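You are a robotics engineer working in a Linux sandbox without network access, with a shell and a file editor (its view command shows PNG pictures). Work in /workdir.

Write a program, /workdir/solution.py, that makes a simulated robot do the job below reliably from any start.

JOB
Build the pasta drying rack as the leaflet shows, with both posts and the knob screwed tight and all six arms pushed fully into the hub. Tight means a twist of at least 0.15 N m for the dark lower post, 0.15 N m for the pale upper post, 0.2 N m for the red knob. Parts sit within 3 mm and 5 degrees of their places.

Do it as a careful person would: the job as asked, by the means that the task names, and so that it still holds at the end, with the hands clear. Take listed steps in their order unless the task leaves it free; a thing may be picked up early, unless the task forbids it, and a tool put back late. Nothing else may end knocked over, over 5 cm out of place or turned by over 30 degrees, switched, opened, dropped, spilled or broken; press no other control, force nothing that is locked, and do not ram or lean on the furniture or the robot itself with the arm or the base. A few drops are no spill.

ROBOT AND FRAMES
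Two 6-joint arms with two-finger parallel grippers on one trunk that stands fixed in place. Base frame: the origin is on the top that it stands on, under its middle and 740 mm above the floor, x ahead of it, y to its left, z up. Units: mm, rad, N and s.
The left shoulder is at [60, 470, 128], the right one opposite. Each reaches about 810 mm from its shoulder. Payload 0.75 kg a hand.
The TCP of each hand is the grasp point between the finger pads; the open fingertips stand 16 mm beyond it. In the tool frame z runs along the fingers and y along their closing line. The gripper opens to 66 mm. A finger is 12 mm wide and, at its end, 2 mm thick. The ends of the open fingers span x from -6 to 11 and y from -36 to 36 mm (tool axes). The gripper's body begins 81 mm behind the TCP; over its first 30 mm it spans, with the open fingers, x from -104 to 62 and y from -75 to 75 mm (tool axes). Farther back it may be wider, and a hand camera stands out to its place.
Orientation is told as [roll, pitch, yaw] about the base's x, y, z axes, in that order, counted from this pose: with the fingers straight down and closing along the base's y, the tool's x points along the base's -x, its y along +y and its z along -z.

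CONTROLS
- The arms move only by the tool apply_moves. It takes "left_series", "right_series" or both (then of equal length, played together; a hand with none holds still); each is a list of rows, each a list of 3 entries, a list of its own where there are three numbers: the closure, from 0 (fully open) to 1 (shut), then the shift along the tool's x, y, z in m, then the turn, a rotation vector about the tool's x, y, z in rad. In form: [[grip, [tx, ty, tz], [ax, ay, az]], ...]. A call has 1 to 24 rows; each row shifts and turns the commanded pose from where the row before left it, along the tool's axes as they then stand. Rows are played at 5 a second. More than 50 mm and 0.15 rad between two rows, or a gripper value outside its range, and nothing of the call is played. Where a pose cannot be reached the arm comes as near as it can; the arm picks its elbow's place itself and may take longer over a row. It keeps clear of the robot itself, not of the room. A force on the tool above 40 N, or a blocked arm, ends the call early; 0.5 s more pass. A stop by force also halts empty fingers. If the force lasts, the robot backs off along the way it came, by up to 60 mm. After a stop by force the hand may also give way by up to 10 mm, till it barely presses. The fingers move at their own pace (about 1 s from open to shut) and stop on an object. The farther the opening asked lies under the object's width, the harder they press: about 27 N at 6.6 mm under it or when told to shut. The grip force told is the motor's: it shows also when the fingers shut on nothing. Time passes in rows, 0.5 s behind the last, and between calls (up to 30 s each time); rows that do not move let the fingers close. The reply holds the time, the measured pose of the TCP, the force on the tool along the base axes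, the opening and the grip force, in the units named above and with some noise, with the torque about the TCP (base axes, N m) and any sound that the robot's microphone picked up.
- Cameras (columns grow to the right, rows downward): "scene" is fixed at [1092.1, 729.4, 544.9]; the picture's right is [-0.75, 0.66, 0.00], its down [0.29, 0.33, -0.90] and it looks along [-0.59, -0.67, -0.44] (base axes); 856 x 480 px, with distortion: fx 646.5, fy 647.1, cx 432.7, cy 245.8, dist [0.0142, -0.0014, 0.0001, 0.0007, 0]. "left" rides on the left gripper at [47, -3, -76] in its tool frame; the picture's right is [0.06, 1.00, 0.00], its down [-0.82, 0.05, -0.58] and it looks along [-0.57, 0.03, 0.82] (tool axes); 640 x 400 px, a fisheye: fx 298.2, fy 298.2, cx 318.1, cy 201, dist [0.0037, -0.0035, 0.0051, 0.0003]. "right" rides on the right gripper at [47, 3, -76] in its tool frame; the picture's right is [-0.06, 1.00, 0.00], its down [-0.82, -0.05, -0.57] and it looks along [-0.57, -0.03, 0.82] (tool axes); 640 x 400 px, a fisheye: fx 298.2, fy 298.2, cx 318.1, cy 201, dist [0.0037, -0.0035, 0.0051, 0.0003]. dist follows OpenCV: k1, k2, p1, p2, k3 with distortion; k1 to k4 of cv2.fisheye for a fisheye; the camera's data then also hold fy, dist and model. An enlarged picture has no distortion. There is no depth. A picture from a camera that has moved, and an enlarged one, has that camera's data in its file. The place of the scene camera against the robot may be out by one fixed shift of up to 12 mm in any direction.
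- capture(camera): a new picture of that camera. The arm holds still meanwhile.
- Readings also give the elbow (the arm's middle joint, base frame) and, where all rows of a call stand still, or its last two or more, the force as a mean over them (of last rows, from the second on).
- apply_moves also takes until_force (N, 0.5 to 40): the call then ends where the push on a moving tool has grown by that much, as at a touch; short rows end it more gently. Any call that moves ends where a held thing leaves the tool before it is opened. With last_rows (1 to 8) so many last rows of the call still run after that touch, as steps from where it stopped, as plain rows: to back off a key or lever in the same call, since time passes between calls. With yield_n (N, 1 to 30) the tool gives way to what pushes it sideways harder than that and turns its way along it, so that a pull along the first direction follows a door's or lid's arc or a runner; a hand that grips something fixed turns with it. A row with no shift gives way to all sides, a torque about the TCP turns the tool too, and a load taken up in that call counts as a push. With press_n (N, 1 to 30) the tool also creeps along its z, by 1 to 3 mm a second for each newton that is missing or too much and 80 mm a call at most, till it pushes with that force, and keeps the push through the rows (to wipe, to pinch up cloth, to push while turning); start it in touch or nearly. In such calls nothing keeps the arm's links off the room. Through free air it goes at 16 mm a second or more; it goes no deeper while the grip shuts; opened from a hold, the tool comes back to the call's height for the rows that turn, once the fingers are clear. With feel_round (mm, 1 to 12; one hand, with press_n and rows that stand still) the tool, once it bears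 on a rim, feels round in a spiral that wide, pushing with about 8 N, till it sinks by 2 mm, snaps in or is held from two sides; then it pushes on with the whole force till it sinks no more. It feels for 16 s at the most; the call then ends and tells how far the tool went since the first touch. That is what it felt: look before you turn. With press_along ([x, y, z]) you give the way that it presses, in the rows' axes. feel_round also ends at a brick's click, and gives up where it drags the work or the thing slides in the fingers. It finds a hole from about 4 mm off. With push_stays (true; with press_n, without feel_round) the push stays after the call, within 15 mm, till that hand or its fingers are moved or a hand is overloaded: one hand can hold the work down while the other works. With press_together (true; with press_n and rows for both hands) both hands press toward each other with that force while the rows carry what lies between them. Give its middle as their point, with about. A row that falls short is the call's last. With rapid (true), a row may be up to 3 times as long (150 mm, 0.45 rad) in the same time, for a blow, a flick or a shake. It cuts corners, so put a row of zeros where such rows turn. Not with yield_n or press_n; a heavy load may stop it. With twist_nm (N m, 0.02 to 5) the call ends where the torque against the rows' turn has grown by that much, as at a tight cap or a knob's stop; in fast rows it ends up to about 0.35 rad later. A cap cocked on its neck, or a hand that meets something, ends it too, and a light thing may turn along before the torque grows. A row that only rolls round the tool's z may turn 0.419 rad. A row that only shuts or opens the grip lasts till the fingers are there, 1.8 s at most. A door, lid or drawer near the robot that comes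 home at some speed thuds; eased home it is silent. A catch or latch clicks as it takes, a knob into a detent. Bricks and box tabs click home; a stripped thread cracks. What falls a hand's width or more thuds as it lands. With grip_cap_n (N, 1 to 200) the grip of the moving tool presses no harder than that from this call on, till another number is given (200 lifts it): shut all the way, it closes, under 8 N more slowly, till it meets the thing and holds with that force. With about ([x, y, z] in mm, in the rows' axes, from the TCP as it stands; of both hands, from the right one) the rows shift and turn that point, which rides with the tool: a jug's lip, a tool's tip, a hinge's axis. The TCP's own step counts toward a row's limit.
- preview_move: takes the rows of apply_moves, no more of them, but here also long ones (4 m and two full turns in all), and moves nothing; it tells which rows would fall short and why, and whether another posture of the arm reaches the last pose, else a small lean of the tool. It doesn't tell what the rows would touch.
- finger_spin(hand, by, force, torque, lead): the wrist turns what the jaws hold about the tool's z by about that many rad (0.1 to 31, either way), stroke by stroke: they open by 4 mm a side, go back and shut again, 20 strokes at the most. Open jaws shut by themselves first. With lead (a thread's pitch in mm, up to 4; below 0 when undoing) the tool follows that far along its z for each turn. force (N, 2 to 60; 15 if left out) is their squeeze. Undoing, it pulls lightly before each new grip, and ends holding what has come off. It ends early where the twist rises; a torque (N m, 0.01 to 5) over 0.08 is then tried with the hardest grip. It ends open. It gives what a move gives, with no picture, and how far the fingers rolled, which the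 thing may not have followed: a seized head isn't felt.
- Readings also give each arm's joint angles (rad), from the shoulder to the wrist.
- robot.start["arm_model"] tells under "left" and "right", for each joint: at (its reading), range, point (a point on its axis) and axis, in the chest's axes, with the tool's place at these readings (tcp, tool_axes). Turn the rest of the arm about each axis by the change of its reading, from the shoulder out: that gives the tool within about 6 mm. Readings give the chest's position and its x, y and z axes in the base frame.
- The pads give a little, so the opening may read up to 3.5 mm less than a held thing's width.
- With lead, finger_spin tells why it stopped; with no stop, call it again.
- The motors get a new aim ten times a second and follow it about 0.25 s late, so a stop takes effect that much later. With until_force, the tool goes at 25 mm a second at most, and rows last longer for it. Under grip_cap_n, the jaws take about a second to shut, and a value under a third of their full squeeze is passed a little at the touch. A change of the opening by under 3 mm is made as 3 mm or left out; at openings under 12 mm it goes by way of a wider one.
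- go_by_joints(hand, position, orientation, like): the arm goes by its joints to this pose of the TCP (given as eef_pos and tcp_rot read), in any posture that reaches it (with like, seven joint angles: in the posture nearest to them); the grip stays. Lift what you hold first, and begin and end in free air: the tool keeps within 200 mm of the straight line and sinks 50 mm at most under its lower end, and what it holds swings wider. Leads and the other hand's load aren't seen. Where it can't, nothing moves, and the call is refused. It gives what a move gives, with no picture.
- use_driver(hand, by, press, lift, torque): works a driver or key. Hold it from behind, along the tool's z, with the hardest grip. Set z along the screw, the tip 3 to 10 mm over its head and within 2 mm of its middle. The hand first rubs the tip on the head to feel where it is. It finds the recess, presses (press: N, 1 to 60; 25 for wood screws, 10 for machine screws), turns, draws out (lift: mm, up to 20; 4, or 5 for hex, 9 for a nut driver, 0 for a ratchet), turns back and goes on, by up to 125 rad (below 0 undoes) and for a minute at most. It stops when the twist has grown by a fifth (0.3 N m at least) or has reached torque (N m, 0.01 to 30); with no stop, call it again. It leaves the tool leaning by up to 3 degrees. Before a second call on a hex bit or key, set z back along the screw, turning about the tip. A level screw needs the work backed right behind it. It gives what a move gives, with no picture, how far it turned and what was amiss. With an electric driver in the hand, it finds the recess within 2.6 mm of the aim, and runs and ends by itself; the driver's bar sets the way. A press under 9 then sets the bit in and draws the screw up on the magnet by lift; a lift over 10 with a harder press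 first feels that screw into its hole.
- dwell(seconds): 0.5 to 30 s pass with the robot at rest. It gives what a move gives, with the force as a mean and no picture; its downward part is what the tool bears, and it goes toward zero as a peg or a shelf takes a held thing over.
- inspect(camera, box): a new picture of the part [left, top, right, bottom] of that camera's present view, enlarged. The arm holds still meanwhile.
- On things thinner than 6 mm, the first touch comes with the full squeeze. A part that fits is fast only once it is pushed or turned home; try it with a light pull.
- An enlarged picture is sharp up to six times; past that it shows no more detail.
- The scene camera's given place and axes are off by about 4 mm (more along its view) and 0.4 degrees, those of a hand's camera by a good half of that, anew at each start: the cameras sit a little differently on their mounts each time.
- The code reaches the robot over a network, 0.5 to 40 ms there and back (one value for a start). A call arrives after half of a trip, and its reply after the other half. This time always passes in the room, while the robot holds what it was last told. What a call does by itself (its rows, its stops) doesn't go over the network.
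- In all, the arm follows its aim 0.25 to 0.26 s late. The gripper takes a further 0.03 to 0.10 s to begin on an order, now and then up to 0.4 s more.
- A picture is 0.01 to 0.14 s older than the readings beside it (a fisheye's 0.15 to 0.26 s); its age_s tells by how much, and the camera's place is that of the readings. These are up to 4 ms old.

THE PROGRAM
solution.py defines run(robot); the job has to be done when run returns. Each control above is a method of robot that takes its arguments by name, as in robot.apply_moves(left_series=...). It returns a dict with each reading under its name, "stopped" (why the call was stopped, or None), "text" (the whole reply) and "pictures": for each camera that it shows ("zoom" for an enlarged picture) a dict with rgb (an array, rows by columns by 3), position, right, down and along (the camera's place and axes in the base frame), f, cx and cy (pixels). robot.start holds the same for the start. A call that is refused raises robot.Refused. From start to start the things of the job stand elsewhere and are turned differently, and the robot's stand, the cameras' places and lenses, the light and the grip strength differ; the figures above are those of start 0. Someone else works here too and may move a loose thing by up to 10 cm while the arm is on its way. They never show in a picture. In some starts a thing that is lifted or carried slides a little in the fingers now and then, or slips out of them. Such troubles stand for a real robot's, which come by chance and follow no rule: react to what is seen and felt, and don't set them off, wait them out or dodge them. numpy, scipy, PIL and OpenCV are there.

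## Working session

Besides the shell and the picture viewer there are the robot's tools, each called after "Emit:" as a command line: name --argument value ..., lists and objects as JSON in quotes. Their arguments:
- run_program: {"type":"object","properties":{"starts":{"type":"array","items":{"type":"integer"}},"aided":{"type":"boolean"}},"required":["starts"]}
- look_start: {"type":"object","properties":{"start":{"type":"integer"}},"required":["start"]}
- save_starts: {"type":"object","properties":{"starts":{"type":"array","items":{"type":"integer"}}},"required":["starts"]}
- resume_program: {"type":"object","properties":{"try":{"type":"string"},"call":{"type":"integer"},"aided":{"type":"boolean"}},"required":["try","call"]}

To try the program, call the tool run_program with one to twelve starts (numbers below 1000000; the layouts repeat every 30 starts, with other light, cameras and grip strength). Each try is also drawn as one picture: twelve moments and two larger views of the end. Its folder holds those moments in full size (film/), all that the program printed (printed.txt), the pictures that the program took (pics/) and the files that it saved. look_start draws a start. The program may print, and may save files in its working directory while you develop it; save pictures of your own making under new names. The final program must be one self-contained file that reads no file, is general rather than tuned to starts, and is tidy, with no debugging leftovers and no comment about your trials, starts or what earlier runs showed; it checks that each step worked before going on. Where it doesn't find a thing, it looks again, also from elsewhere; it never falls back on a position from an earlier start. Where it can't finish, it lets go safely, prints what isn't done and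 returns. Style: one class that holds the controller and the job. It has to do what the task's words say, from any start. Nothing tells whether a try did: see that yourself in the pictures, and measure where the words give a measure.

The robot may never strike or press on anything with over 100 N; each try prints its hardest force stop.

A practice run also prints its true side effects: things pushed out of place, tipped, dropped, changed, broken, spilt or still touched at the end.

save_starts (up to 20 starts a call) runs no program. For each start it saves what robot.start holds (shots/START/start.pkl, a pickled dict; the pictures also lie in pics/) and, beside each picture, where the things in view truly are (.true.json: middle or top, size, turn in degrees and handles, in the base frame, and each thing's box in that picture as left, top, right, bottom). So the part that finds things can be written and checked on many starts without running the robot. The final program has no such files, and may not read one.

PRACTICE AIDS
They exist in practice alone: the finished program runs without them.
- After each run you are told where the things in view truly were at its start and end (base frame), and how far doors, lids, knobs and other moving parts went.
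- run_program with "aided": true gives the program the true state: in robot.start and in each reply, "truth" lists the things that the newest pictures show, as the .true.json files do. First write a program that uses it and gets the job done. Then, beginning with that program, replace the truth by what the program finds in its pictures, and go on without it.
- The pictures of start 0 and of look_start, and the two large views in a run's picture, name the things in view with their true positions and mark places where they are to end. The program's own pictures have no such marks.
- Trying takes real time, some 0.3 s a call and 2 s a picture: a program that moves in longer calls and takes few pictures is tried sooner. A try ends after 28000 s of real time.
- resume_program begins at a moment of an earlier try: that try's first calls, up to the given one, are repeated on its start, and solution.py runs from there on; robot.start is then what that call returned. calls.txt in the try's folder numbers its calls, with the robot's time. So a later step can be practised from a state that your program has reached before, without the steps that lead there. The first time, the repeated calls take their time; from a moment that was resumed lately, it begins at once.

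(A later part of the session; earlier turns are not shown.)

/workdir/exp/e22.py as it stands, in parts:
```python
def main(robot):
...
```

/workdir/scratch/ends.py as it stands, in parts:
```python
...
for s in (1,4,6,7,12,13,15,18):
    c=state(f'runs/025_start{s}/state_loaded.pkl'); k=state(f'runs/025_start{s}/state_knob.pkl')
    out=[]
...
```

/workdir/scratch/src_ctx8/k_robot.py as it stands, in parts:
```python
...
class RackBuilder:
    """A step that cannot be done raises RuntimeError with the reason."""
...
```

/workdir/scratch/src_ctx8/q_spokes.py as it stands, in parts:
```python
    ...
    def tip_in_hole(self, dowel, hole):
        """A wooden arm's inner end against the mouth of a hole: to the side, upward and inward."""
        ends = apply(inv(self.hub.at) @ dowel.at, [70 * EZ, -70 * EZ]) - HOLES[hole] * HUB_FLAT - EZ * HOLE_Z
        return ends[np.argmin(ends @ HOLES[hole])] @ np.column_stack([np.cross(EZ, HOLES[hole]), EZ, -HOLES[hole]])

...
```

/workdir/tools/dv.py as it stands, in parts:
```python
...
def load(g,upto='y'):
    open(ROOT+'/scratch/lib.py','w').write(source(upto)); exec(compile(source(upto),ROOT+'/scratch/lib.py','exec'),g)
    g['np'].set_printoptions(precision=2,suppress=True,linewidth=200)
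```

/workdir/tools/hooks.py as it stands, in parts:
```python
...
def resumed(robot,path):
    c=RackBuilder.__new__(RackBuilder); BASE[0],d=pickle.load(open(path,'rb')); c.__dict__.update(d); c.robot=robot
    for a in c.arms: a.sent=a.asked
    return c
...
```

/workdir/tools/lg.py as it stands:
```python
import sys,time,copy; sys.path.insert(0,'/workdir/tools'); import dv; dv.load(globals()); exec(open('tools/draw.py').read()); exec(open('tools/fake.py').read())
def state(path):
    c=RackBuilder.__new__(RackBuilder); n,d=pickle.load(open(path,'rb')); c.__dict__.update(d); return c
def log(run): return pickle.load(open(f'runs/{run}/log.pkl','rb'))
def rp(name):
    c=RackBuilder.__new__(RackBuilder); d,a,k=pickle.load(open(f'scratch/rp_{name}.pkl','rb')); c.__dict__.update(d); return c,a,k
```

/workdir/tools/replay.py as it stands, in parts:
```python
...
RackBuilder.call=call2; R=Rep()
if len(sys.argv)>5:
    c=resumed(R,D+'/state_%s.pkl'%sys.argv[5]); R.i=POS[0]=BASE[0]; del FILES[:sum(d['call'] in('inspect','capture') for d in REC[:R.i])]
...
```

```bash
cd /workdir; for n in 3 19; do echo "== $n"; awk '/CHECKPOINT dark/{f=1} f' runs/026_start$n/log.txt | grep -vE "^\s|^Trace|^Runtime" | head -48 | cut -c1-230; done
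```

```text
== 3
[187] CHECKPOINT dark 187
[188]   look 0.1s foot+[[189/195]][0.5 0.8 0. ] tool 0.0 1.1
[191]   look 0.1s tray+[[89/90]/[31/31]/[0/0]][-0.2 -0.2  0. ] tool 0.0 0.0
[191]   look 0.1s tray+[[29/34]/[128/138]/[149/157]][-0.1 -0.1  0. ] tool 0.0 0.0
[191]   look 0.1s pale+[[127/128]/[0/0]/[0/0]][-0. -0.  0.] tool 0.0 0.0
[191]   look 0.1s hub+[[64/64]/[118/118]/[151/151]][-0.1 -0.3  0. ] tool 0.0 0.0
[191]   look 0.1s knob+[[45/63]/[0/0]/[0/0]][-0.1 -0.1 -0. ] tool 0.0 0.0
[191]   look 0.1s arm+[[99/105]/[25/26]/[0/0]][0.1 0.1 0. ] tool 0.0 0.0
[191]   look 0.1s arm+[[101/104]/[13/13]/[0/0]][0.1 0.1 0. ] tool 0.0 0.0
[191]   look 0.1s arm+[[63/69]/[0/0]/[0/0]][ 0.1 -0.   0. ] tool 0.0 0.0
[191]   look 0.1s arm+[[0/0]/[79/84]/[97/104]][ 0.  -0.3  0. ] tool 0.0 0.0
[191]   look 0.1s arm+[[0/0]/[79/85]/[98/105]][ 0.  -0.2  0. ] tool 0.0 0.0
[191]   look 0.1s arm+[[0/0]/[86/89]/[101/107]][-0.  -0.2  0. ] tool 0.0 0.0
[192]   look 0.1s pale+[[247/264]][0.6 0.5 0.1] tool 0.0 0.0
[192] grasp pale ('left', np.float64(1.0), np.int64(24), np.float64(48.0), 65, array([42.88,  0.  , 20.6 ]), array([ 0.41, -0.  , -0.91]))
[194]   look 0.1s pale+[[215/220]][ 0.7 -1.9  0.6] tool 0.2 0.0
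[196]   look 0.1s pale+[[209/212]][ 0.2 -0.2  0. ] tool 0.2 0.0
[201]   look 0.2s pale+[[179/192]/[171/180]][-0.5  4.7 -0.9] tool 1.7 0.2
[205]   look 0.3s pale+[[190/202]/[113/113]][-2.9 -1.1  0.6] foot-[[0/0]/[0/0]][-0.  -0.3 -0. ] dark+[[0/0]/[86/87]][-0.  -0.3 -0. ] tool 2.5 0.1
[215]   look 0.3s pale+[[184/200]/[113/113]][ 0.3  0.8 -0.1] foot-[[0/0]/[0/0]][-0.6 -0.4 -0.1] dark+[[0/0]/[89/90]][-0.6 -0.4 -0.1] tool 0.8 0.1
[218] hover [  0.32  -0.35 140.99] [-0.12 -0.38]
[221]   look 0.3s pale+[[183/205]/[120/121]][-0.5  2.3  0.4] foot-[[0/0]/[0/0]][ 0.1  0.  -0. ] dark+[[0/0]/[90/92]][ 0.  0. -0.] tool 0.3 0.0
[221] down [ -0.37  -0.12 138.97] [ 0.28 -2.38] [ 1.8 -2.   5.6]
[224]   look 0.4s pale+[[176/207]/[121/122]][-0.2 -0.5  0.2] foot-[[0/0]/[0/0]][ 0.1 -0.1 -0. ] dark+[[1/1]/[93/94]][ 0.  -0.1 -0. ] tool 0.4 0.0
[229]   look 0.3s pale+[[177/200]/[125/125]][-0.3  0.3 -0.6] foot-[[0/0]/[0/0]][-0.1 -0.3 -0. ] dark+[[0/0]/[89/90]][-0.1 -0.3 -0. ] tool 0.8 0.0
[236] hover [ -0.38   0.34 140.74] [ 0.15 -0.26]
[239]   look 0.3s pale+[[182/211]/[126/126]][0.2 1.9 0.4] foot-[[0/0]/[0/0]][-0.2  0.  -0. ] dark+[[0/0]/[90/92]][-0.2  0.  -0. ] tool 0.4 0.0
[239] down [  0.73   0.4  139.02] [-0.12 -1.84] [-5.1  2.8  4.3]
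[242]   look 0.2s pale+[[182/198]/[123/123]][-0.1  0.1 -0.1] foot-[[0/0]/[0/0]][-0.  -0.2 -0. ] dark+[[0/0]/[88/90]][-0.  -0.2 -0. ] tool 0.2 0.0
[246]   look 0.3s pale+[[185/201]/[124/124]][ 0.1  0.  -0.3] foot-[[0/0]/[0/0]][-0.1 -0.1 -0. ] dark+[[0/0]/[89/91]][-0.1 -0.2 -0. ] tool 0.3 0.0
[247] hover [ -0.49   0.07 140.7 ] [ 0.17 -0.15]
[250]   look 0.3s pale+[[183/200]/[125/125]][-0.4  2.4  0.4] foot-[[0/0]/[0/0]][-0.  -0.1 -0. ] dark+[[0/0]/[88/90]][-0.  -0.1 -0. ] tool 0.1 0.0
[250] down [  0.11  -0.03 139.29] [ 0.49 -2.66] [ 0.9 -0.1  6.4]
[253]   look 0.3s pale+[[189/213]/[125/126]][0.  0.  0.3] foot-[[0/0]/[0/0]][-0.2 -0.  -0. ] dark+[[0/0]/[89/91]][-0.2 -0.  -0. ] tool 0.4 0.0
[260]   look 0.3s pale+[[194/210]/[124/125]][-0.2  0.2 -0.4] foot-[[0/0]/[0/0]][-0.1 -0.3 -0. ] dark+[[2/2]/[88/89]][-0.1 -0.3 -0. ] tool 0.4 0.0
[263] hover [ -0.24   0.24 140.45] [ 0.24 -0.5 ]
[266]   look 0.4s pale+[[190/205]/[129/129]][-0.   1.7  0.2] foot-[[0/0]/[0/0]][-0. -0. -0.] dark+[[0/0]/[85/89]][-0. -0. -0.] tool 0.1 0.0
[266] down [  0.5   -0.62 139.4 ] [-0.06 -1.35] [ 5.1 -3.5  6.4]
[269]   look 0.2s pale+[[190/208]/[126/126]][ 0.  -0.   0.1] foot-[[0/0]/[0/0]][-0.2 -0.3 -0. ] dark+[[2/2]/[88/89]][-0.2 -0.3 -0. ] tool 0.2 0.0
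[275]   look 0.3s pale+[[195/209]/[125/125]][ 0.3  0.4 -0.1] foot-[[0/0]/[0/0]][-0.3 -0.3 -0. ] dark+[[4/4]/[88/90]][-0.3 -0.3 -0. ] tool 0.4 0.0
[278] hover [  0.33  -0.37 140.88] [-0.11 -0.31]
[281]   look 0.3s pale+[[185/207]/[128/128]][0.1 2.  0.5] foot-[[0/0]/[0/0]][ 0.1  0.1 -0. ] dark+[[0/0]/[87/90]][ 0.1  0.1 -0. ] tool 0.3 0.0
[281] down [  0.9   -0.53 139.63] [-0.59 -1.51] [ 2.4 -1.7  7.6]
[282] TROUBLE mount the upper post does not go onto its stud Traceback (most recent call last):

[287]   look 0.1s foot+[[182/192]][0.8 1.2 0. ] tool 1.0 0.0
[289]   look 0.2s pale+[[194/199]/[197/229]][-1.1 -0.4  4.3] tool 0.4 0.0
[293]   look 0.3s pale+[[169/190]/[106/106]][-0.2  1.   1.3] foot-[[0/0]/[8/8]][-0.3 -0.5 -0.1] dark+[[0/0]/[91/91]][-0.4 -0.5 -0. ] tool 1.5 0.0
== 19
[200] CHECKPOINT dark 200
[201]   look 0.1s foot+[[212/219]][0.2 0.2 0. ] tool 0.0 0.8
[204]   look 0.1s tray+[[51/54]/[121/128]/[149/155]][-0.5 -0.1  0. ] tool 0.1 0.0
[204]   look 0.1s tray+[[91/93]/[53/54]/[0/0]][ 0.2 -0.1  0. ] tool 0.0 0.0
[204]   look 0.1s pale+[[108/108]/[20/20]/[0/0]][ 0.1 -0.   0. ] tool 0.0 0.0
[204]   look 0.2s hub+[[95/95]/[124/124]/[168/169]][-0.5 -0.4 -0. ] tool 0.0 0.0
[204]   look 0.1s knob+[[62/70]/[53/55]/[0/0]][ 0.  -0.2 -0.1] tool 0.1 0.0
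[204]   look 0.1s arm+[[95/99]/[36/39]/[0/0]][-0.  -0.1 -0. ] tool 0.0 0.0
[204]   look 0.1s arm+[[103/103]/[25/25]/[0/0]][-0. -0. -0.] tool 0.0 0.0
[204]   look 0.1s arm+[[105/105]/[11/11]/[0/0]][0.1 0.1 0.1] tool 0.0 0.0
[204]   look 0.1s arm+[[24/25]/[82/87]/[106/112]][-0.2 -0.4  0. ] tool 0.0 0.0
[204]   look 0.1s arm+[[0/0]/[85/88]/[109/116]][-0.1 -0.1  0. ] tool 0.0 0.0
[204]   look 0.1s arm+[[0/0]/[86/90]/[116/118]][-0.1 -0.4  0. ] tool 0.0 0.0
[205]   look 0.1s pale+[[227/246]][-0.   0.3 -0.1] tool 0.0 0.0
[205] grasp pale ('left', np.float64(0.8), np.int64(12), np.float64(24.0), 55, array([93.93, -0.  , 65.67]), array([ 0.55,  0.  , -0.84]))
[207]   look 0.2s pale+[[166/175]][-0.4 -1.9  1.6] tool 0.7 0.0
[212]   look 0.1s pale+[[165/174]][-0.3  0.1  0.1] tool 0.0 0.0
[217]   look 0.2s pale+[[162/179]/[199/214]][-2.   1.3 -1.9] tool 0.7 0.2
[221]   look 0.3s pale+[[171/190]/[126/126]][-0.4  0.4  0.9] foot-[[0/0]/[0/0]][-0.1 -0.3 -0.1] dark+[[0/0]/[91/91]][-0.1 -0.3 -0.1] tool 1.1 0.1
[226]   look 0.2s pale+[[175/192]/[127/127]][-0.  -0.1  0.3] foot-[[0/0]/[0/0]][-0.2 -0.3 -0.1] dark+[[0/0]/[90/90]][-0.2 -0.3 -0.1] tool 0.3 0.0
[229] hover [ -0.24   0.44 140.08] [0.03 0.02]
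[232]   look 0.2s pale+[[164/179]/[131/131]][-1.4  5.3  0.3] foot-[[0/0]/[0/0]][-0.  -0.1 -0. ] dark+[[0/0]/[90/91]][-0.  -0.1 -0.1] tool 0.2 0.0
[232] down [ -0.03   0.26 139.3 ] [ 0.45 -1.19] [ 6.4 -6.7  7.1]
[235]   look 0.2s pale+[[164/184]/[125/127]][ 0.1 -0.  -0.1] foot-[[0/0]/[0/0]][-0.2 -0.3 -0. ] dark+[[0/0]/[88/88]][-0.2 -0.3 -0. ] tool 0.2 0.0
[240]   look 0.2s pale+[[163/185]/[128/128]][ 0.2 -0.1  0.1] foot-[[0/0]/[0/0]][-0.1 -0.2 -0.1] dark+[[0/0]/[89/89]][-0.1 -0.2 -0.1] tool 0.2 0.0
[245] hover [ -0.47   0.25 140.42] [0.11 0.08]
[248]   look 0.3s pale+[[156/173]/[127/127]][-1.4  5.2  0.3] foot-[[0/0]/[0/0]][-0.2 -0.2 -0.1] dark+[[0/0]/[88/89]][-0.2 -0.2 -0.1] tool 0.2 0.0
[248] down [ -0.44   0.47 139.68] [ 0.37 -1.03] [ 7.5 -6.9  8.1]
[251]   look 0.3s pale+[[163/179]/[127/127]][ 0.7 -0.1  0.1] foot-[[0/0]/[0/0]][-0.4 -0.3 -0.1] dark+[[0/0]/[89/89]][-0.4 -0.3 -0.1] tool 0.2 0.0
[258]   look 0.3s pale+[[167/184]/[126/126]][-0.2  0.1 -0.2] foot-[[0/0]/[0/0]][-0.3 -0.3 -0.1] dark+[[0/0]/[89/89]][-0.3 -0.3 -0.1] tool 0.2 0.0
[260] hover [  0.14   0.48 140.36] [0.06 0.04]
[263]   look 0.2s pale+[[157/183]/[128/128]][-1.4  4.7  0.3] foot-[[0/0]/[0/0]][ 0.  -0.1 -0. ] dark+[[0/0]/[87/88]][ 0.  -0.1 -0. ] tool 0.2 0.0
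[263] down [  0.79   0.22 140.  ] [ 0.06 -0.94] [ 7.6 -5.   8.4]
[266]   look 0.2s pale+[[160/178]/[126/126]][ 0.2 -0.5  0.4] foot-[[0/0]/[0/0]][-0.3 -0.3 -0. ] dark+[[0/0]/[88/89]][-0.3 -0.3 -0. ] tool 0.4 0.0
[273]   look 0.3s pale+[[155/180]/[128/128]][ 0.2 -0.4 -0.1] foot-[[0/0]/[0/0]][-0.2 -0.3 -0.1] dark+[[0/0]/[87/88]][-0.1 -0.3 -0.1] tool 0.2 0.0
[277] hover [  0.31   0.5  140.69] [0.1  0.13]
[280]   look 0.2s pale+[[160/179]/[125/125]][-0.9  4.   0.3] foot-[[0/0]/[0/0]][-0.1 -0.2 -0. ] dark+[[0/0]/[88/89]][-0.1 -0.2 -0. ] tool 0.2 0.0
[280] down [  0.13  -0.03 140.34] [ 0.02 -0.69] [ 2.4 -1.8  8.1]
[283]   look 0.4s pale+[[166/182]/[124/124]][ 0.1 -0.3 -0.1] foot-[[0/0]/[0/0]][-0.3 -0.3 -0. ] dark+[[0/0]/[90/90]][-0.3 -0.3 -0. ] tool 0.1 0.0
[289]   look 0.3s pale+[[155/177]/[123/123]][ 0.2 -0.5  0.4] foot-[[0/0]/[0/0]][-0.1 -0.2 -0. ] dark+[[0/0]/[88/89]][-0.1 -0.2 -0. ] tool 0.4 0.0
[294] hover [  0.18  -0.15 140.94] [0.05 0.3 ]
[297]   look 0.3s pale+[[151/166]/[120/120]][-1.1  3.1  0. ] foot-[[0/0]/[0/0]][-0.1 -0.2 -0. ] dark+[[0/0]/[88/90]][-0.1 -0.2 -0. ] tool 0.0 0.0
[297] down [  1.23  -0.05 140.73] [ 0.08 -0.24] [ 5.4 -5.2  7.3]
[298] TROUBLE mount the upper post does not go onto its stud Traceback (most recent call last):

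[303]   look 0.1s foot+[[203/218]][0.5 1.8 0. ] tool 1.1 0.0
[305]   look 0.1s pale+[[167/172]/[53/61]][ 1.6  1.2 -0.5] tool 1.6 0.3
[309]   look 0.3s pale+[[144/160]/[124/124]][-2.  -0.2  1.3] foot-[[0/0]/[0/0]][-0.1 -0.9 -0. ] dark+[[0/0]/[83/85]][-0.1 -1.   0.1] tool 1.7 0.0
```

```bash
cd /workdir; ls runs/026_start19/pics | sed -n 1,400p | grep png | tr '\n' ' ' | cut -c1-900; echo; grep -n "" runs/026_start19/calls.txt | sed -n 226,234p | cut -c1-200; grep -E "DONE dark" runs/026_start{3,19,11,10}/log.txt | cut -c1-200
```

```text
000_left.png 000_right.png 000_scene.png 002_zoom.png 005_zoom.png 008_scene.png 009_zoom.png 010_zoom.png 011_zoom.png 014_left.png 016_left.png 019_left.png 022_left.png 026_right.png 028_right.png 031_right.png 034_right.png 036_zoom.png 039_zoom.png 040_left.png 041_zoom.png 044_zoom.png 045_zoom.png 046_zoom.png 049_zoom.png 058_zoom.png 069_zoom.png 070_zoom.png 073_zoom.png 074_zoom.png 075_zoom.png 076_zoom.png 079_zoom.png 084_zoom.png 096_zoom.png 097_zoom.png 100_zoom.png 101_zoom.png 102_zoom.png 103_zoom.png 104_zoom.png 105_zoom.png 107_zoom.png 112_zoom.png 116_zoom.png 117_zoom.png 121_zoom.png 122_zoom.png 127_zoom.png 128_zoom.png 133_zoom.png 134_zoom.png 137_zoom.png 138_zoom.png 139_zoom.png 142_zoom.png 143_zoom.png 151_zoom.png 152_zoom.png 172_zoom.png 173_zoom.png 188_zoom.png 189_zoom.png 200_zoom.png 201_zoom.png 211_zoom.png 212_zoom.png 221_zoom.png 222_zoom.

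226:226 457.9 s inspect
227:227 459.5 s apply_moves
228:228 460.9 s apply_moves
229:229 462.2 s apply_moves
230:230 464.5 s apply_moves
231:231 464.5 s inspect
232:232 464.6 s inspect
233:233 466.5 s apply_moves
234:234 466.5 s inspect
runs/026_start3/log.txt:[187] DONE dark 0.52 [([413.0, -19.0, 81.0], 123.0, 0, [24.0, 137.0])]
runs/026_start19/log.txt:[200] DONE dark 0.55 [([445.0, 8.0, 81.0], -150.0, 0, [24.0, 137.0])]
runs/026_start11/log.txt:[178] DONE dark 0.44 [([426.0, 33.0, 81.0], 56.0, 0, [24.0, 137.0])]
runs/026_start10/log.txt:[187] DONE dark 0.69 [([365.0, -3.0, 81.0], 126.0, 0, [24.0, 137.0])]
```

```bash
cd /workdir; ls runs/026_start19/pics/*.png | xargs -n1 basename | awk -F_ '$1>=218 && $1<=250' | tr '\n' ' '; python3 - <<'E'
import cv2,numpy as np,glob
fs=[f for f in sorted(glob.glob('runs/026_start19/pics/*.png')) if 225<=int(f.split('/')[-1][:3])<=233]
print(fs)
ims=[cv2.imread(f) for f in fs]; ims=[cv2.resize(i,(int(i.shape[1]*480/i.shape[0]),480)) for i in ims]
rows=[np.hstack(ims[i:i+2]) for i in range(0,len(ims)-1,2)]
cv2.imwrite('scratch/a.png',np.vstack(rows))
E
```

```text
221_zoom.png 222_zoom.png 228_zoom.png 229_zoom.png 235_scene.png 236_zoom.png 237_zoom.png 238_zoom.png 239_zoom.png 240_zoom.png 242_zoom.png 247_zoom.png ['runs/026_start19/pics/228_zoom.png', 'runs/026_start19/pics/229_zoom.png']
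```

View /workdir/scratch/a.png

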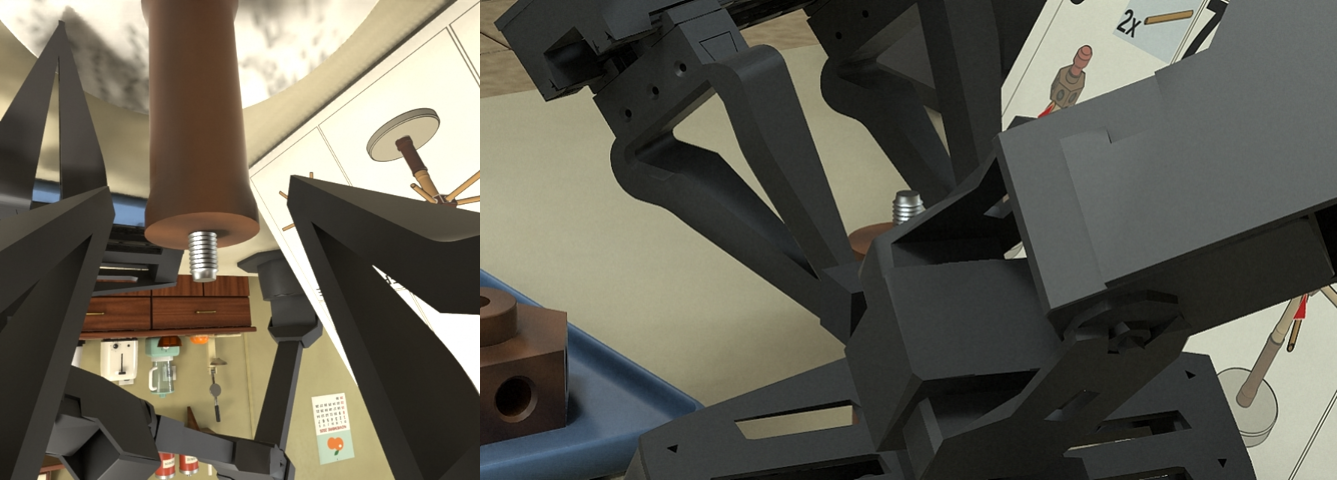

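```bash
cd /workdir; cat > tools/pv.py <<'E'
# python3 tools/pv.py RUN call call ... -> scratch/a.png (raw pictures of those calls, two per row)
import cv2,numpy as np,glob,sys,os,pickle
D='/workdir/runs/'+sys.argv[1]
REC=pickle.load(open(D+'/log.pkl','rb')); F=[f for f in sorted(glob.glob(D+'/pics/*.png'),key=lambda f:int(os.path.basename(f).split('_')[0])) if not os.path.basename(f).startswith('000')]
M=dict(zip([d['n'] for d in REC if d['call'] in('inspect','capture')],F))
ims=[cv2.imread(M[int(a)]) for a in sys.argv[2:]]; ims=[cv2.resize(i,(int(i.shape[1]*480/i.shape[0]),480)) for i in ims]
rows=[np.hstack(ims[i:i+2]) for i in range(0,len(ims),2)]; w=max(r.shape[1] for r in rows)
cv2.imwrite('/workdir/scratch/a.png',np.vstack([np.pad(r,((0,0),(0,w-r.shape[1]),(0,0))) for r in rows]))
E
python3 tools/pv.py 026_start19 225 226 231 232
```

```text
(no output)
```

View /workdir/scratch/a.png

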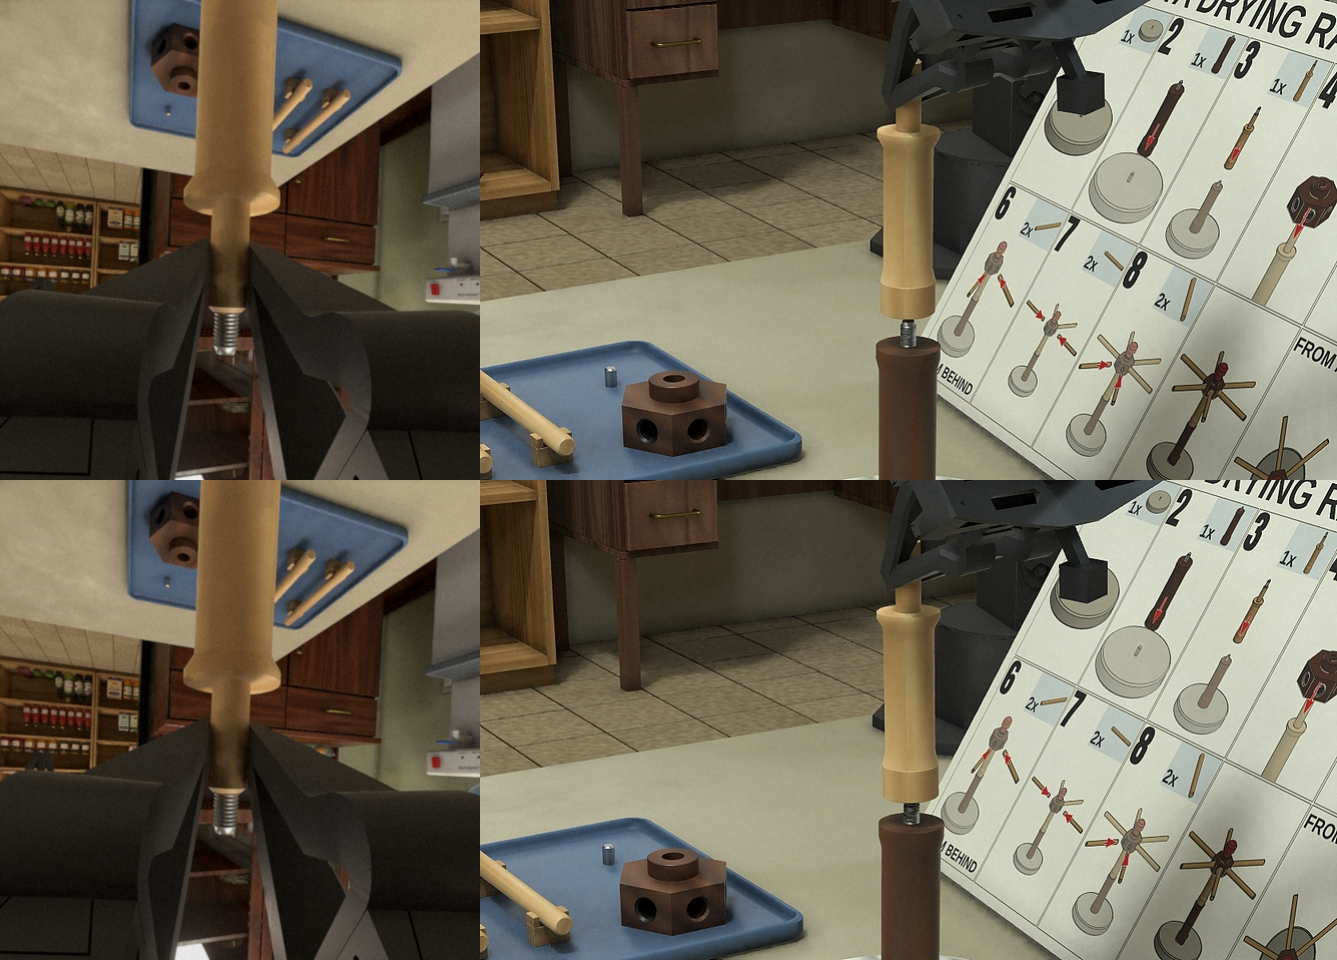

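```bash
cd /workdir; show(){ awk -v a=$2 -v b=$3 '/^\[/{n=substr($1,2)+0} n>=a&&n<=b' runs/026_start$1/log.txt | grep -E "^\[" | cut -c1-330; }; echo 9; show 9 690 731; echo 17; show 17 785 819; echo 14; show 14 790 815
```

```text
9
[692]   look 1.0s pale+[[59/99]/[85/88]/[70/70]] hub+[[285/288]/[315/323]/[251/252]] knob+[[45/62]/[68/92]/[113/121]] arm+[[90/141]/[0/0]/[28/145]] arm+[[0/0]/[184/188]/[127/127]] tool 0.4 0.6
[692] WATCH pushed hub [364.8  -4.8 214.7] yaw 118.3 depth [23.7 18.6] off80 [0.2 3.3] [-0.8  2.1] F [-2.2, 0.2] |F| [3, 11]
[692] CHECKPOINT pair0 692
[695]   look 0.6s pale+[[54/59]/[70/70]] hub+[[376/382]/[252/254]] knob+[[191/206]/[97/116]] arm+[[85/85]/[167/167]] tool 0.8 0.1
[702]   look 0.6s pale+[[61/69]/[70/70]] hub+[[407/417]/[251/253]] knob+[[209/224]/[100/118]] arm+[[97/97]/[126/126]] tool 0.1 0.6
[712]   look 1.9s pale+[[0/0]/[4/13]/[71/72]] hub+[[143/148]/[137/162]/[59/61]] knob+[[35/60]/[133/140]/[8/12]] arm+[[91/113]/[16/21]/[39/46]] arm-[[1/37]/[32/88]/[1/2]] tool 1.6 1.5
[715]   look 3.2s pale+[[0/0]/[2/12]/[70/70]] hub+[[143/147]/[141/158]/[63/64]] knob+[[38/61]/[129/136]/[10/11]] arm+[[90/117]/[12/17]/[36/43]] arm-[[12/14]/[6/26]/[7/10]] tool 0.7 0.2
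[715] TROUBLE turn_on the hub or a wooden arm at it is not seen where it should be Traceback (most recent call last):
[725]   look 0.7s pale+[[52/60]/[70/70]] hub+[[324/332]/[152/154]] knob+[[130/161]/[43/47]] arm+[[98/98]/[117/123]] tool 0.3 0.6
[725] TROUBLE turn_on the hub or a wooden arm at it is not seen where it should be 
[731]   look 0.7s pale+[[59/67]/[70/70]] hub+[[323/332]/[151/153]] knob+[[130/161]/[40/44]] arm+[[97/97]/[112/121]] tool 0.7 0.0
[731] TROUBLE turn_on the hub or a wooden arm at it is not seen where it should be 
17
[787]   look 1.1s pale+[[81/95]/[84/87]/[65/66]] hub+[[279/285]/[282/282]/[261/278]] knob+[[108/117]/[52/65]/[133/152]] arm+[[135/142]/[0/0]/[11/124]] arm+[[0/0]/[181/189]/[176/176]] tool 0.2 0.3
[787] WATCH pushed hub [436.1   2.7 214.3] yaw 71.1 depth [23.  18.1] off80 [2.8 4.7] [-0.4 -1.9] F [-0.4, -0.2] |F| [6, 4]
[787] CHECKPOINT pair0 787
[790]   look 1.0s pale+[[35/42]/[66/66]] hub+[[402/425]/[288/300]] knob+[[194/205]/[141/167]] arm+[[88/90]/[150/151]] tool 0.9 0.0
[798]   look 0.7s pale+[[86/90]/[64/64]] hub+[[396/399]/[290/299]] knob+[[211/223]/[129/155]] arm+[[100/102]/[178/179]] tool 0.1 0.6
[806]   look 1.8s pale+[[0/3]/[21/33]/[72/72]] hub+[[145/153]/[140/146]/[219/221]] knob+[[35/62]/[106/120]/[126/138]] arm+[[92/114]/[0/6]/[12/77]] arm-[[0/0]/[24/49]/[21/126]] tool 1.0 1.3
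[809]   look 1.2s pale+[[6/7]/[30/36]/[70/70]] hub+[[149/157]/[134/143]/[209/216]] knob+[[38/64]/[108/122]/[125/135]] arm+[[92/103]/[0/0]/[55/110]] arm+[[7/9]/[115/129]/[102/107]] tool 0.8 0.8
[809] TROUBLE turn_on the hub or a wooden arm at it is not seen where it should be Traceback (most recent call last):
[819]   look 0.6s pale+[[46/52]/[67/67]] hub+[[361/376]/[258/262]] knob+[[143/180]/[142/162]] arm+[[87/92]/[151/201]] tool 0.3 1.3
[819] TROUBLE turn_on the hub or a wooden arm at it is not seen where it should be 
14
[790]   look 0.9s pale+[[0/13]/[0/0]/[73/73]] hub+[[58/67]/[36/49]/[218/226]] knob+[[47/76]/[61/70]/[112/121]] arm+[[6/45]/[0/0]/[115/115]] arm+[[0/0]/[38/57]/[106/106]] tool 0.3 0.3
[790] WATCH 30 hub [433.3 -20.9 215.1] yaw 91.6 depth [19.9 23.4] off80 [ 2.8 -0.5] [2.2 1.1] F [30.0, 28.7] |F| [26, 26]
[800]   look 1.1s pale+[[69/72]/[77/78]/[71/71]] hub+[[250/258]/[273/278]/[221/230]] knob+[[63/69]/[72/85]/[102/119]] arm+[[182/184]/[0/0]/[120/121]] arm+[[0/0]/[185/191]/[109/109]] tool 0.9 0.4
[800] WATCH pushed hub [432.7 -21.1 215. ] yaw 91.5 depth [18.3 18.4] off80 [ 1.4 -1.2] [-1.4 -0.4] F [-0.1, -0.1] |F| [4, 4]
[800] CHECKPOINT pair0 800
[803]   look 1.5s pale+[[45/46]/[73/73]] hub+[[342/353]/[217/226]] knob+[[156/168]/[101/121]] arm+[[93/93]/[144/147]] tool 1.7 0.2
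[808]   look 0.7s pale+[[52/52]/[71/71]] hub+[[436/444]/[219/226]] knob+[[213/235]/[108/121]] arm+[[101/101]/[109/109]] tool 0.3 0.2
[815]   look 0.9s pale+[[6/6]/[3/34]/[59/63]] hub+[[128/144]/[126/150]/[133/135]] knob+[[13/32]/[106/120]/[65/73]] arm+[[110/116]/[0/0]/[75/79]] arm+[[20/20]/[36/69]/[0/0]] tool 2.4 1.3
[815] TROUBLE turn_on the hub or a wooden arm at it is not seen where it should be Traceback (most recent call last):
```

```bash
cd /workdir; python3 - <<'E'
import cv2,numpy as np
fs=['026_start9/look_0692.jpg','026_start9/look_0712.jpg','026_start17/look_0806.jpg','026_start14/look_0815.jpg']
ims=[cv2.imread('runs/'+f) for f in fs]; w=max(i.shape[1] for i in ims)
o=np.vstack([np.pad(r,((0,0),(0,w-r.shape[1]),(0,0))) for r in ims]); cv2.imwrite('scratch/a.png',cv2.resize(o,None,fx=.8,fy=.8,interpolation=cv2.INTER_AREA))
E
```

```text
(no output)
```

View /workdir/scratch/a.png

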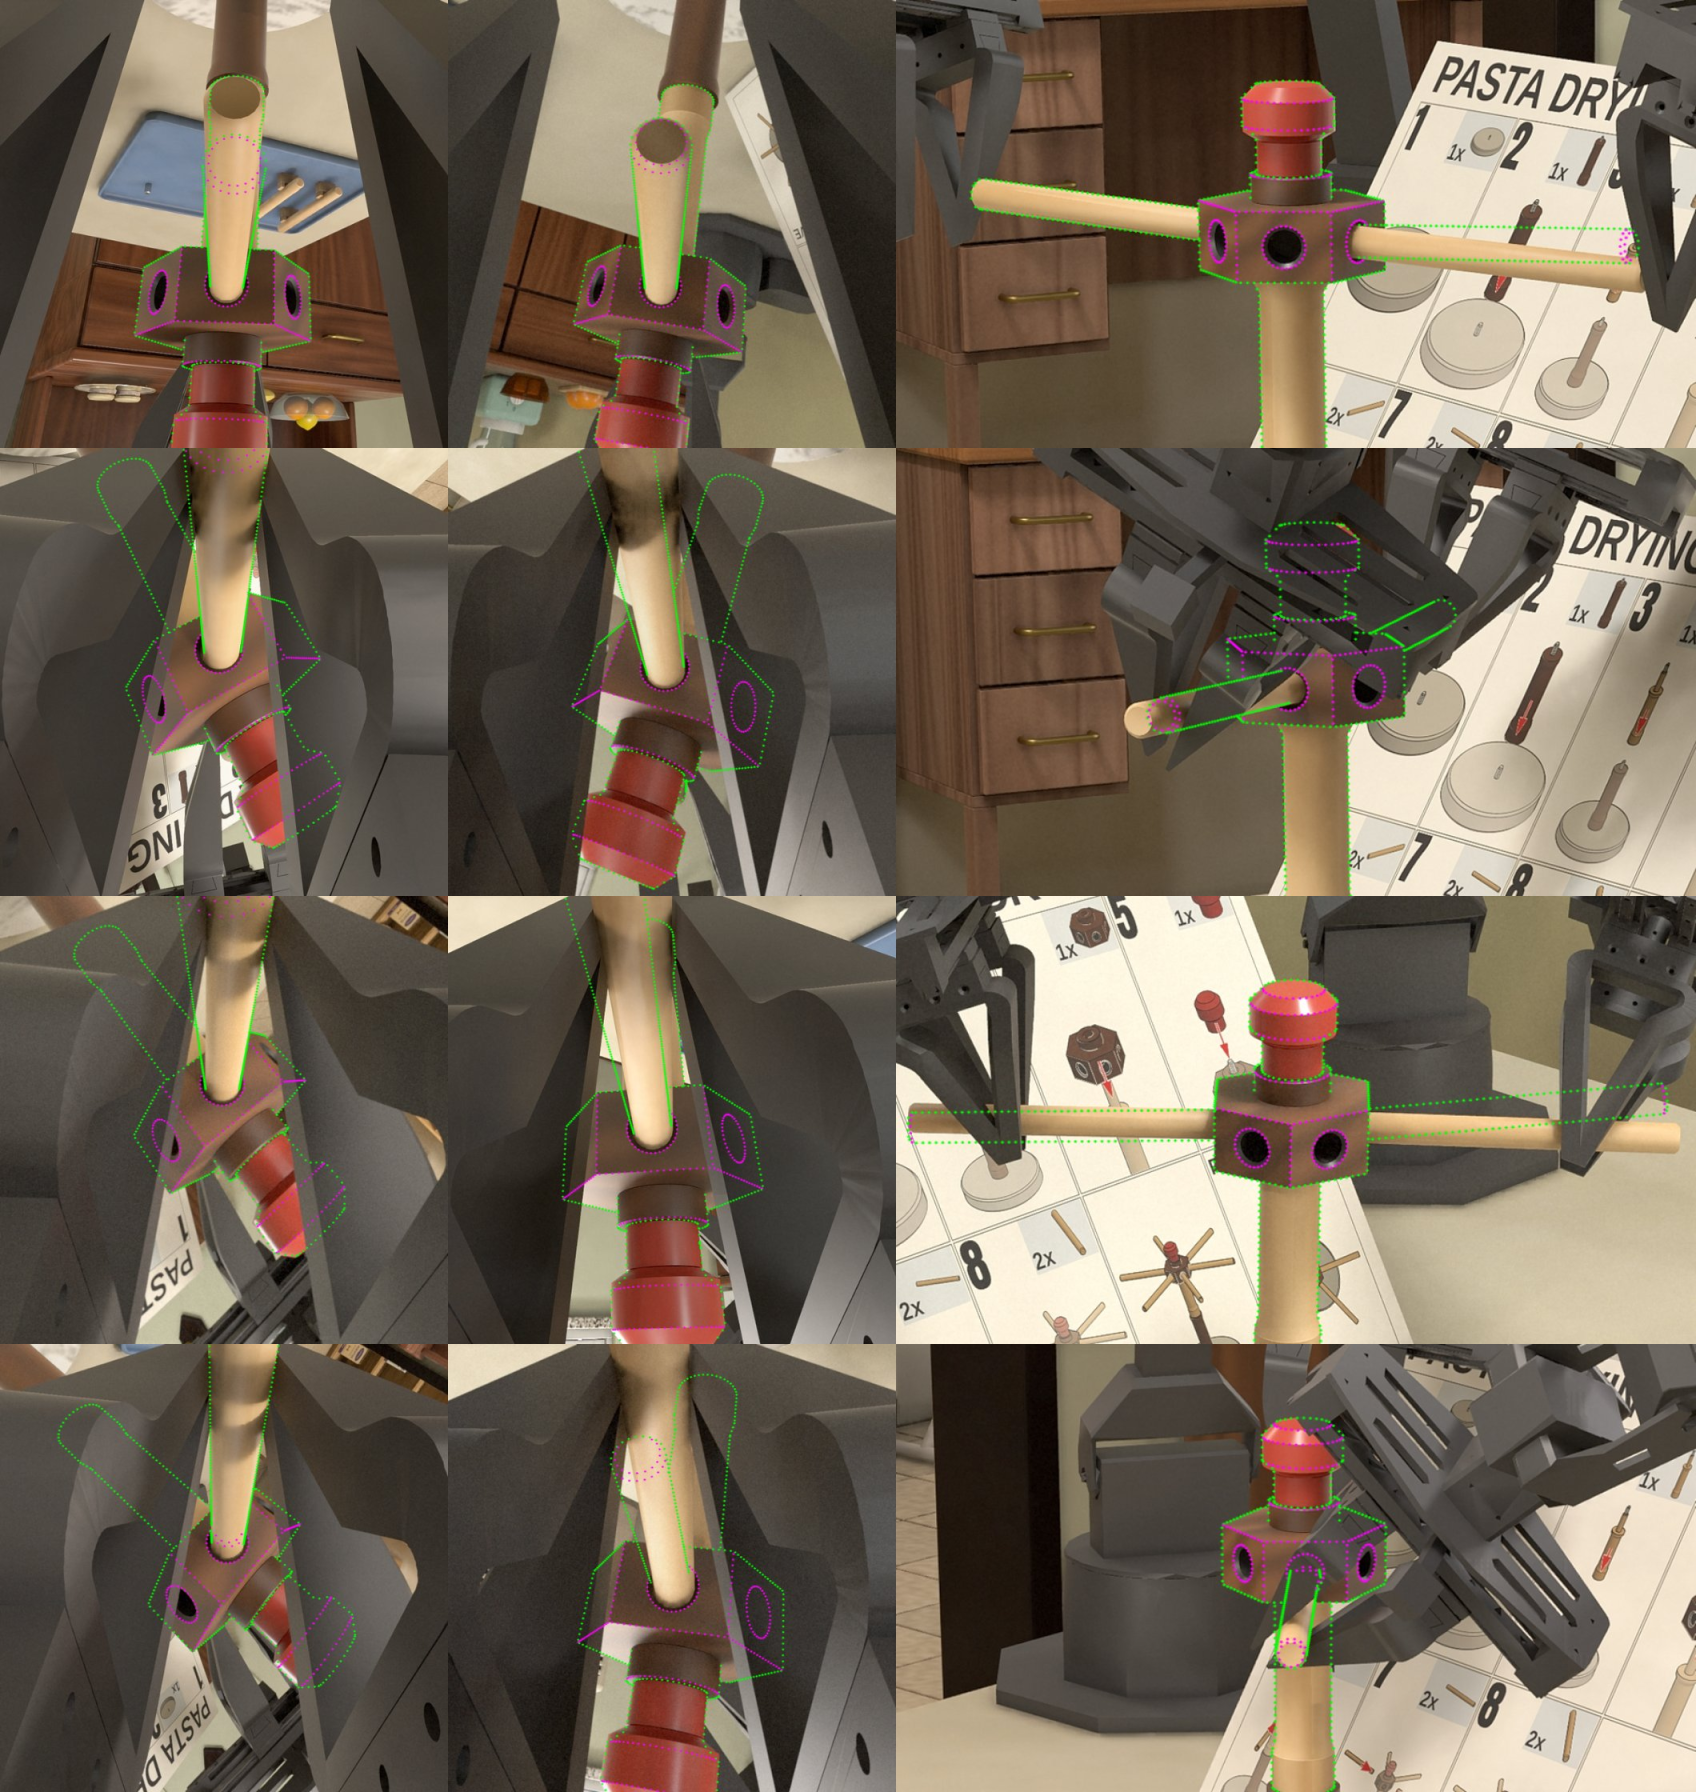

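```bash
cd /workdir; cat scratch/push.py; grep -n "WATCH" runs/026_start14/log.txt | head -9 | cut -c1-170;  python3 scratch/push.py 026_start14 652 684
```

```text
exec(open('tools/lg.py').read())
np.set_printoptions(precision=1,suppress=True,linewidth=220)
run,a,b=sys.argv[1],int(sys.argv[2]),int(sys.argv[3]); L=log(run); p0=None
for d in L[a-1:b]:
    if d['call']!='apply_moves': continue
    P=[np.array(d[k+'_eef_pos']) for k in ('left','right')]
    if p0 is None: p0=P; w=unit((P[0]-P[1])*[1,1,0]); A=np.array([w,np.cross(EZ,w),EZ])
    print(d['n'],*[('%s p'%k[0],A@(P[i]-p0[i]),'F',A@np.array(d.get(k+'_mean force',d[k+'_ft_force'])),'lead',np.degrees(d['lead'][i][:5])) for i,k in enumerate(('left','right'))][0],'|',*[('%s p'%k[0],A@(P[i]-p0[i]),'F',A@np.array(d.get(k+'_mean force',d[k+'_ft_force'])),'lead',np.degrees(d['lead'][i][:5])) for i,k in enumerate(('left','right'))][1])
302:[656] WATCH 6 hub [430.5 -21.1 214.8] yaw 90.4 depth [ 6.5 10.1] off80 [ 3.2 -0.9] [3.  0.3] F [5.7, 6.8] |F| [8, 6]
304:[661] WATCH 12 hub [430.8 -20.8 214.9] yaw 90.4 depth [ 5.8 14.6] off80 [ 2.9 -0.4] [3.  0.1] F [11.6, 13.9] |F| [20, 14]
306:[666] WATCH 18 hub [430.8 -20.9 215. ] yaw 90.4 depth [ 6.1 15.5] off80 [ 2.7 -0.4] [2.9 0.3] F [17.1, 18.8] |F| [16, 16]
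308:[671] WATCH 24 hub [430.4 -21.3 215.1] yaw 90.5 depth [ 3.8 16.5] off80 [ 3.1 -0.3] [2.9 1.5] F [20.9, 21.8] |F| [18, 19]
310:[676] WATCH 30 hub [430.7 -18.7 215.7] yaw 90.5 depth [ 4.2 24.4] off80 [4.2 1.9] [0.8 4.1] F [25.6, 24.9] |F| [36, 35]
312:[686] WATCH pushed hub [432.4 -21.5 215. ] yaw 91.5 depth [ 3.1 18.1] off80 [2.4 7.3] [-1.8  2.3] F [-0.3, -0.5] |F| [3, 4]
327:[709] WATCH 6 hub [432.9 -21.2 214.9] yaw 91.9 depth [17.1 25. ] off80 [ 3.5 -0.1] [0.7 3.7] F [5.1, 5.8] |F| [17, 19]
329:[714] WATCH 12 hub [432.8 -21.1 215. ] yaw 92.1 depth [17.3 24.2] off80 [ 3. -0.] [2.9 1.7] F [11.8, 12.9] |F| [14, 16]
331:[719] WATCH 18 hub [432.8 -21.  215. ] yaw 91.7 depth [16.9 27.4] off80 [3.2 0.1] [2.4 1.4] F [17.5, 17.9] |F| [29, 21]
652 l p [0. 0. 0.] F [ 9.8  8.  -6.4] lead [-0.2 -1.4  0.1 -0.1 -0.2] | r p [0. 0. 0.] F [ 0.1 -8.9  4.5] lead [ 0.2 -1.1 -0.8  0.4  0.3]
653 l p [-0.  -0.3  1.5] F [ 7.4  2.2 -0.9] lead [-0.2 -1.5 -0.  -0.1 -0.2] | r p [ 0.3  0.2 -0.2] F [-4.4 -4.2  0.4] lead [ 0.2 -1.4 -0.6  0.5  0.3]
657 l p [-0.2 -0.5  1.7] F [12.8  6.2 -4.2] lead [-0.2 -1.6  0.1 -0.2 -0.2] | r p [ 0.3  0.1 -0.2] F [-5.1 -8.7  4.2] lead [ 0.3 -1.6 -0.5  0.6  0.3]
658 l p [-0.3 -0.8  2. ] F [17.3  7.4 -5.4] lead [-0.2 -1.7  0.2 -0.2 -0.2] | r p [ 0.4 -0.2 -0.3] F [ -7.6 -10.7   5. ] lead [ 0.3 -1.9 -0.4  0.6  0.3]
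662 l p [-0.5 -1.2  2.2] F [11.2 -3.9  4.2] lead [-0.2 -1.8  0.3 -0.3 -0.2] | r p [ 0.4  0.2 -0.4] F [-11.8  -9.5   1.7] lead [ 0.4 -2.1 -0.3  0.7  0.4]
663 l p [-0.7 -1.2  2.1] F [16.2 -1.1  0.9] lead [-0.2 -1.9  0.4 -0.4 -0.2] | r p [ 0.1  0.9 -0.2] F [-14.3  -7.5   0.1] lead [ 0.4 -2.3 -0.2  0.8  0.5]
667 l p [-0.9 -1.3  1.7] F [15.9 -5.7  3.9] lead [-0.2 -2.   0.5 -0.5 -0.2] | r p [1.  1.7 0.5] F [-16.9  -4.6  -3.3] lead [ 0.4 -2.5 -0.2  0.9  0.6]
668 l p [-3.2  0.   2. ] F [17.3 -4.5  2.2] lead [-0.3 -2.   0.6 -0.6 -0. ] | r p [3.4 3.7 1.5] F [-16.4  -9.    0.9] lead [ 0.4 -2.6 -0.2  0.9  0.7]
672 l p [-6.8  1.5  4.1] F [27.6  6.2 -5.6] lead [-0.3 -2.   0.5 -0.5  0.2] | r p [10.3  8.6  2.7] F [-20.3  -1.1  -4.6] lead [ 0.4 -2.6 -0.4  0.9  0.9]
673 l p [-9.8  2.5  6.3] F [33.4  9.9 -7. ] lead [-0.4 -1.8  0.2 -0.3  0.4] | r p [14.5  7.8  8.9] F [-31.5  10.2 -10.6] lead [ 0.4 -2.2 -0.9  0.6  1.1]
677 l p [-9.2  0.7  5.5] F [24.8  5.1 -1.9] lead [-0.4 -1.5  0.1 -0.   0.6] | r p [15.4  5.7  9.3] F [-27.4  12.6  -9.2] lead [ 0.3 -1.8 -1.   0.5  1. ]
678 l p [-9.7  1.9  3.7] F [18.   6.3 -3. ] lead [-0.5 -1.4  0.2 -0.   0.6] | r p [14.7  5.2  8.7] F [-20.   12.   -7.1] lead [ 0.3 -1.5 -1.   0.5  1. ]
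679 l p [-10.6   3.7   3.1] F [ 9.   5.7 -2.1] lead [-0.4 -1.4  0.3 -0.1  0.5] | r p [13.6  3.8  7.6] F [-11.2   8.   -3.4] lead [ 0.2 -1.3 -0.9  0.5  0.8]
680 l p [-10.8   3.8   3.4] F [ 4.4  4.9 -3.7] lead [-0.2 -1.3  0.2 -0.1 -0.4] | r p [13.2  3.6  7.4] F [-2.6  1.1 -3.2] lead [ 0.1 -0.7 -1.   0.4  0.4]
681 l p [3.5 3.9 0.6] F [-4.6 -5.3 -0.8] lead [-0.2 -1.3  0.2 -0.1 -0.4] | r p [-1.2  3.4  6.8] F [ 4.6 -4.2  0.2] lead [ 0.1 -0.7 -1.   0.4  0.4]
682 l p [3.8 3.7 0.8] F [-1.8 -2.1 -2. ] lead [-0.1 -1.4  0.1  0.  -0.3] | r p [-1.3  3.4  6.9] F [ 3.4 -4.4  1. ] lead [ 0.1 -0.8 -1.   0.3  0.5]
683 l p [4.  3.9 1.1] F [-1.3 -1.2 -2.4] lead [-0.1 -1.4  0.1  0.  -0.3] | r p [-1.2  3.6  6.9] F [ 1.9 -2.4  2.5] lead [ 0.1 -0.8 -1.   0.3  0.5]
```

```bash
cd /workdir
cat > tools/dump.py <<'E'
# python3 tools/dump.py RUN -> scratch/cases/RUN_CALL.pkl for each look_at_hub after the knob
import sys
sys.argv=[sys.argv[0],sys.argv[1],'999999','survey']
src=open('/workdir/tools/replay.py').read(); exec(src[:src.index('if len(sys.argv)>5')])
os.makedirs('/workdir/scratch/cases',exist_ok=True); ALL=list(FILES); PN=[d for d in REC if d['call'] in('inspect','capture')]
c=resumed(R,D+'/state_knob.pkl'); R.i=POS[0]=BASE[0]; del FILES[:sum(d['call'] in('inspect','capture') for d in REC[:R.i])]
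for cam in (c.scene,c.left.camera,c.right.camera): cam.lens.rgb=np.zeros(cam.lens.rgb.shape[:2]+(0,),'u1')
_lh=RackBuilder.look_at_hub
def lh(self,arms,holes=(),shift=1.5):
    r=self.robot; self.robot=None; self.reply=None; blob=pickle.dumps((self.__dict__,list(arms),list(holes),shift)); self.robot=r; n0=POS[0]
    f=sys._getframe(1); names=[]
    while f and len(names)<3: names.append(f.f_code.co_name); f=f.f_back
    ok=_lh(self,arms,holes,shift)
    pics=[(d['kw']['camera'],p) for d,p in zip(PN,ALL) if n0<d['n']<=POS[0]][:len(arms)+1]
    pickle.dump(dict(blob=blob,pics=pics,ok=ok,by=names,holes=list(holes),old=[self.tip_in_hole(self.spokes[h],h) for h in holes]),open('/workdir/scratch/cases/%s_%04d.pkl'%(RUN,n0),'wb'))
    return ok
RackBuilder.look_at_hub=lh
RackBuilder.build_stand=lambda s:None; RackBuilder.__init__=lambda s,r:s.__dict__.update(c.__dict__)
_ms=main
try: main(R)
except Exception as e: print(RUN,'ended',POS[0],len(REC),repr(e)[:80])
E
(for n in 16 9 14 5; do OMP_NUM_THREADS=1 python3 tools/dump.py 026_start$n; done > scratch/dump1.txt 2>&1 &) ; (for n in 8 17 11 0 2; do OMP_NUM_THREADS=1 python3 tools/dump.py 026_start$n; done > scratch/dump2.txt 2>&1 &) ; sleep 45; ls scratch/cases | wc -l; cat scratch/dump?.txt
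for n in 5 8 9 11 14 16 17 0 2; do grep -E "DONE hub" runs/026_start$n/log.txt | cut -c1-90; grep -m1 -E "CAUGHT" runs/026_start$n/log.txt; done
```

```text
71
[437] DONE hub 1.81 [([410.0, 71.0, 232.0], -152.0, 0, [214.0, 250.0])]
[597] CAUGHT left 5 az 83 twist -39 rho 39
[376] DONE hub 0.80 [([388.0, -1.0, 232.0], 148.0, 0, [214.0, 250.0])]
[551] CAUGHT left 0 az 86 twist 0 rho 0
[381] DONE hub 1.04 [([356.0, -10.0, 232.0], -123.0, 0, [214.0, 250.0])]
[546] CAUGHT LATE left 5 twist -66
[707] DONE hub 1.34 [([430.0, 34.0, 232.0], 40.0, 0, [214.0, 250.0])]
[941] CAUGHT LATE left 2 twist -120
[366] DONE hub 1.06 [([430.0, -27.0, 232.0], -153.0, 0, [214.0, 250.0])]
[591] CAUGHT left 5 az 90 twist 0 rho -0
[351] DONE hub 1.19 [([435.0, 17.0, 232.0], 146.0, 0, [214.0, 250.0])]
[513] CAUGHT left 0 az 77 twist 0 rho 1
[364] DONE hub 0.75 [([413.0, -6.0, 232.0], 160.0, 0, [214.0, 250.0])]
[603] CAUGHT LATE left 0 twist -93
[372] DONE hub 0.89 [([422.0, -12.0, 232.0], -128.0, 0, [214.0, 250.0])]
[574] CAUGHT left 5 az 112 twist 0 rho -0
[363] DONE hub 0.78 [([402.0, 39.0, 232.0], -154.0, 0, [214.0, 250.0])]
[510] CAUGHT left 5 az 77 twist 0 rho -0
```

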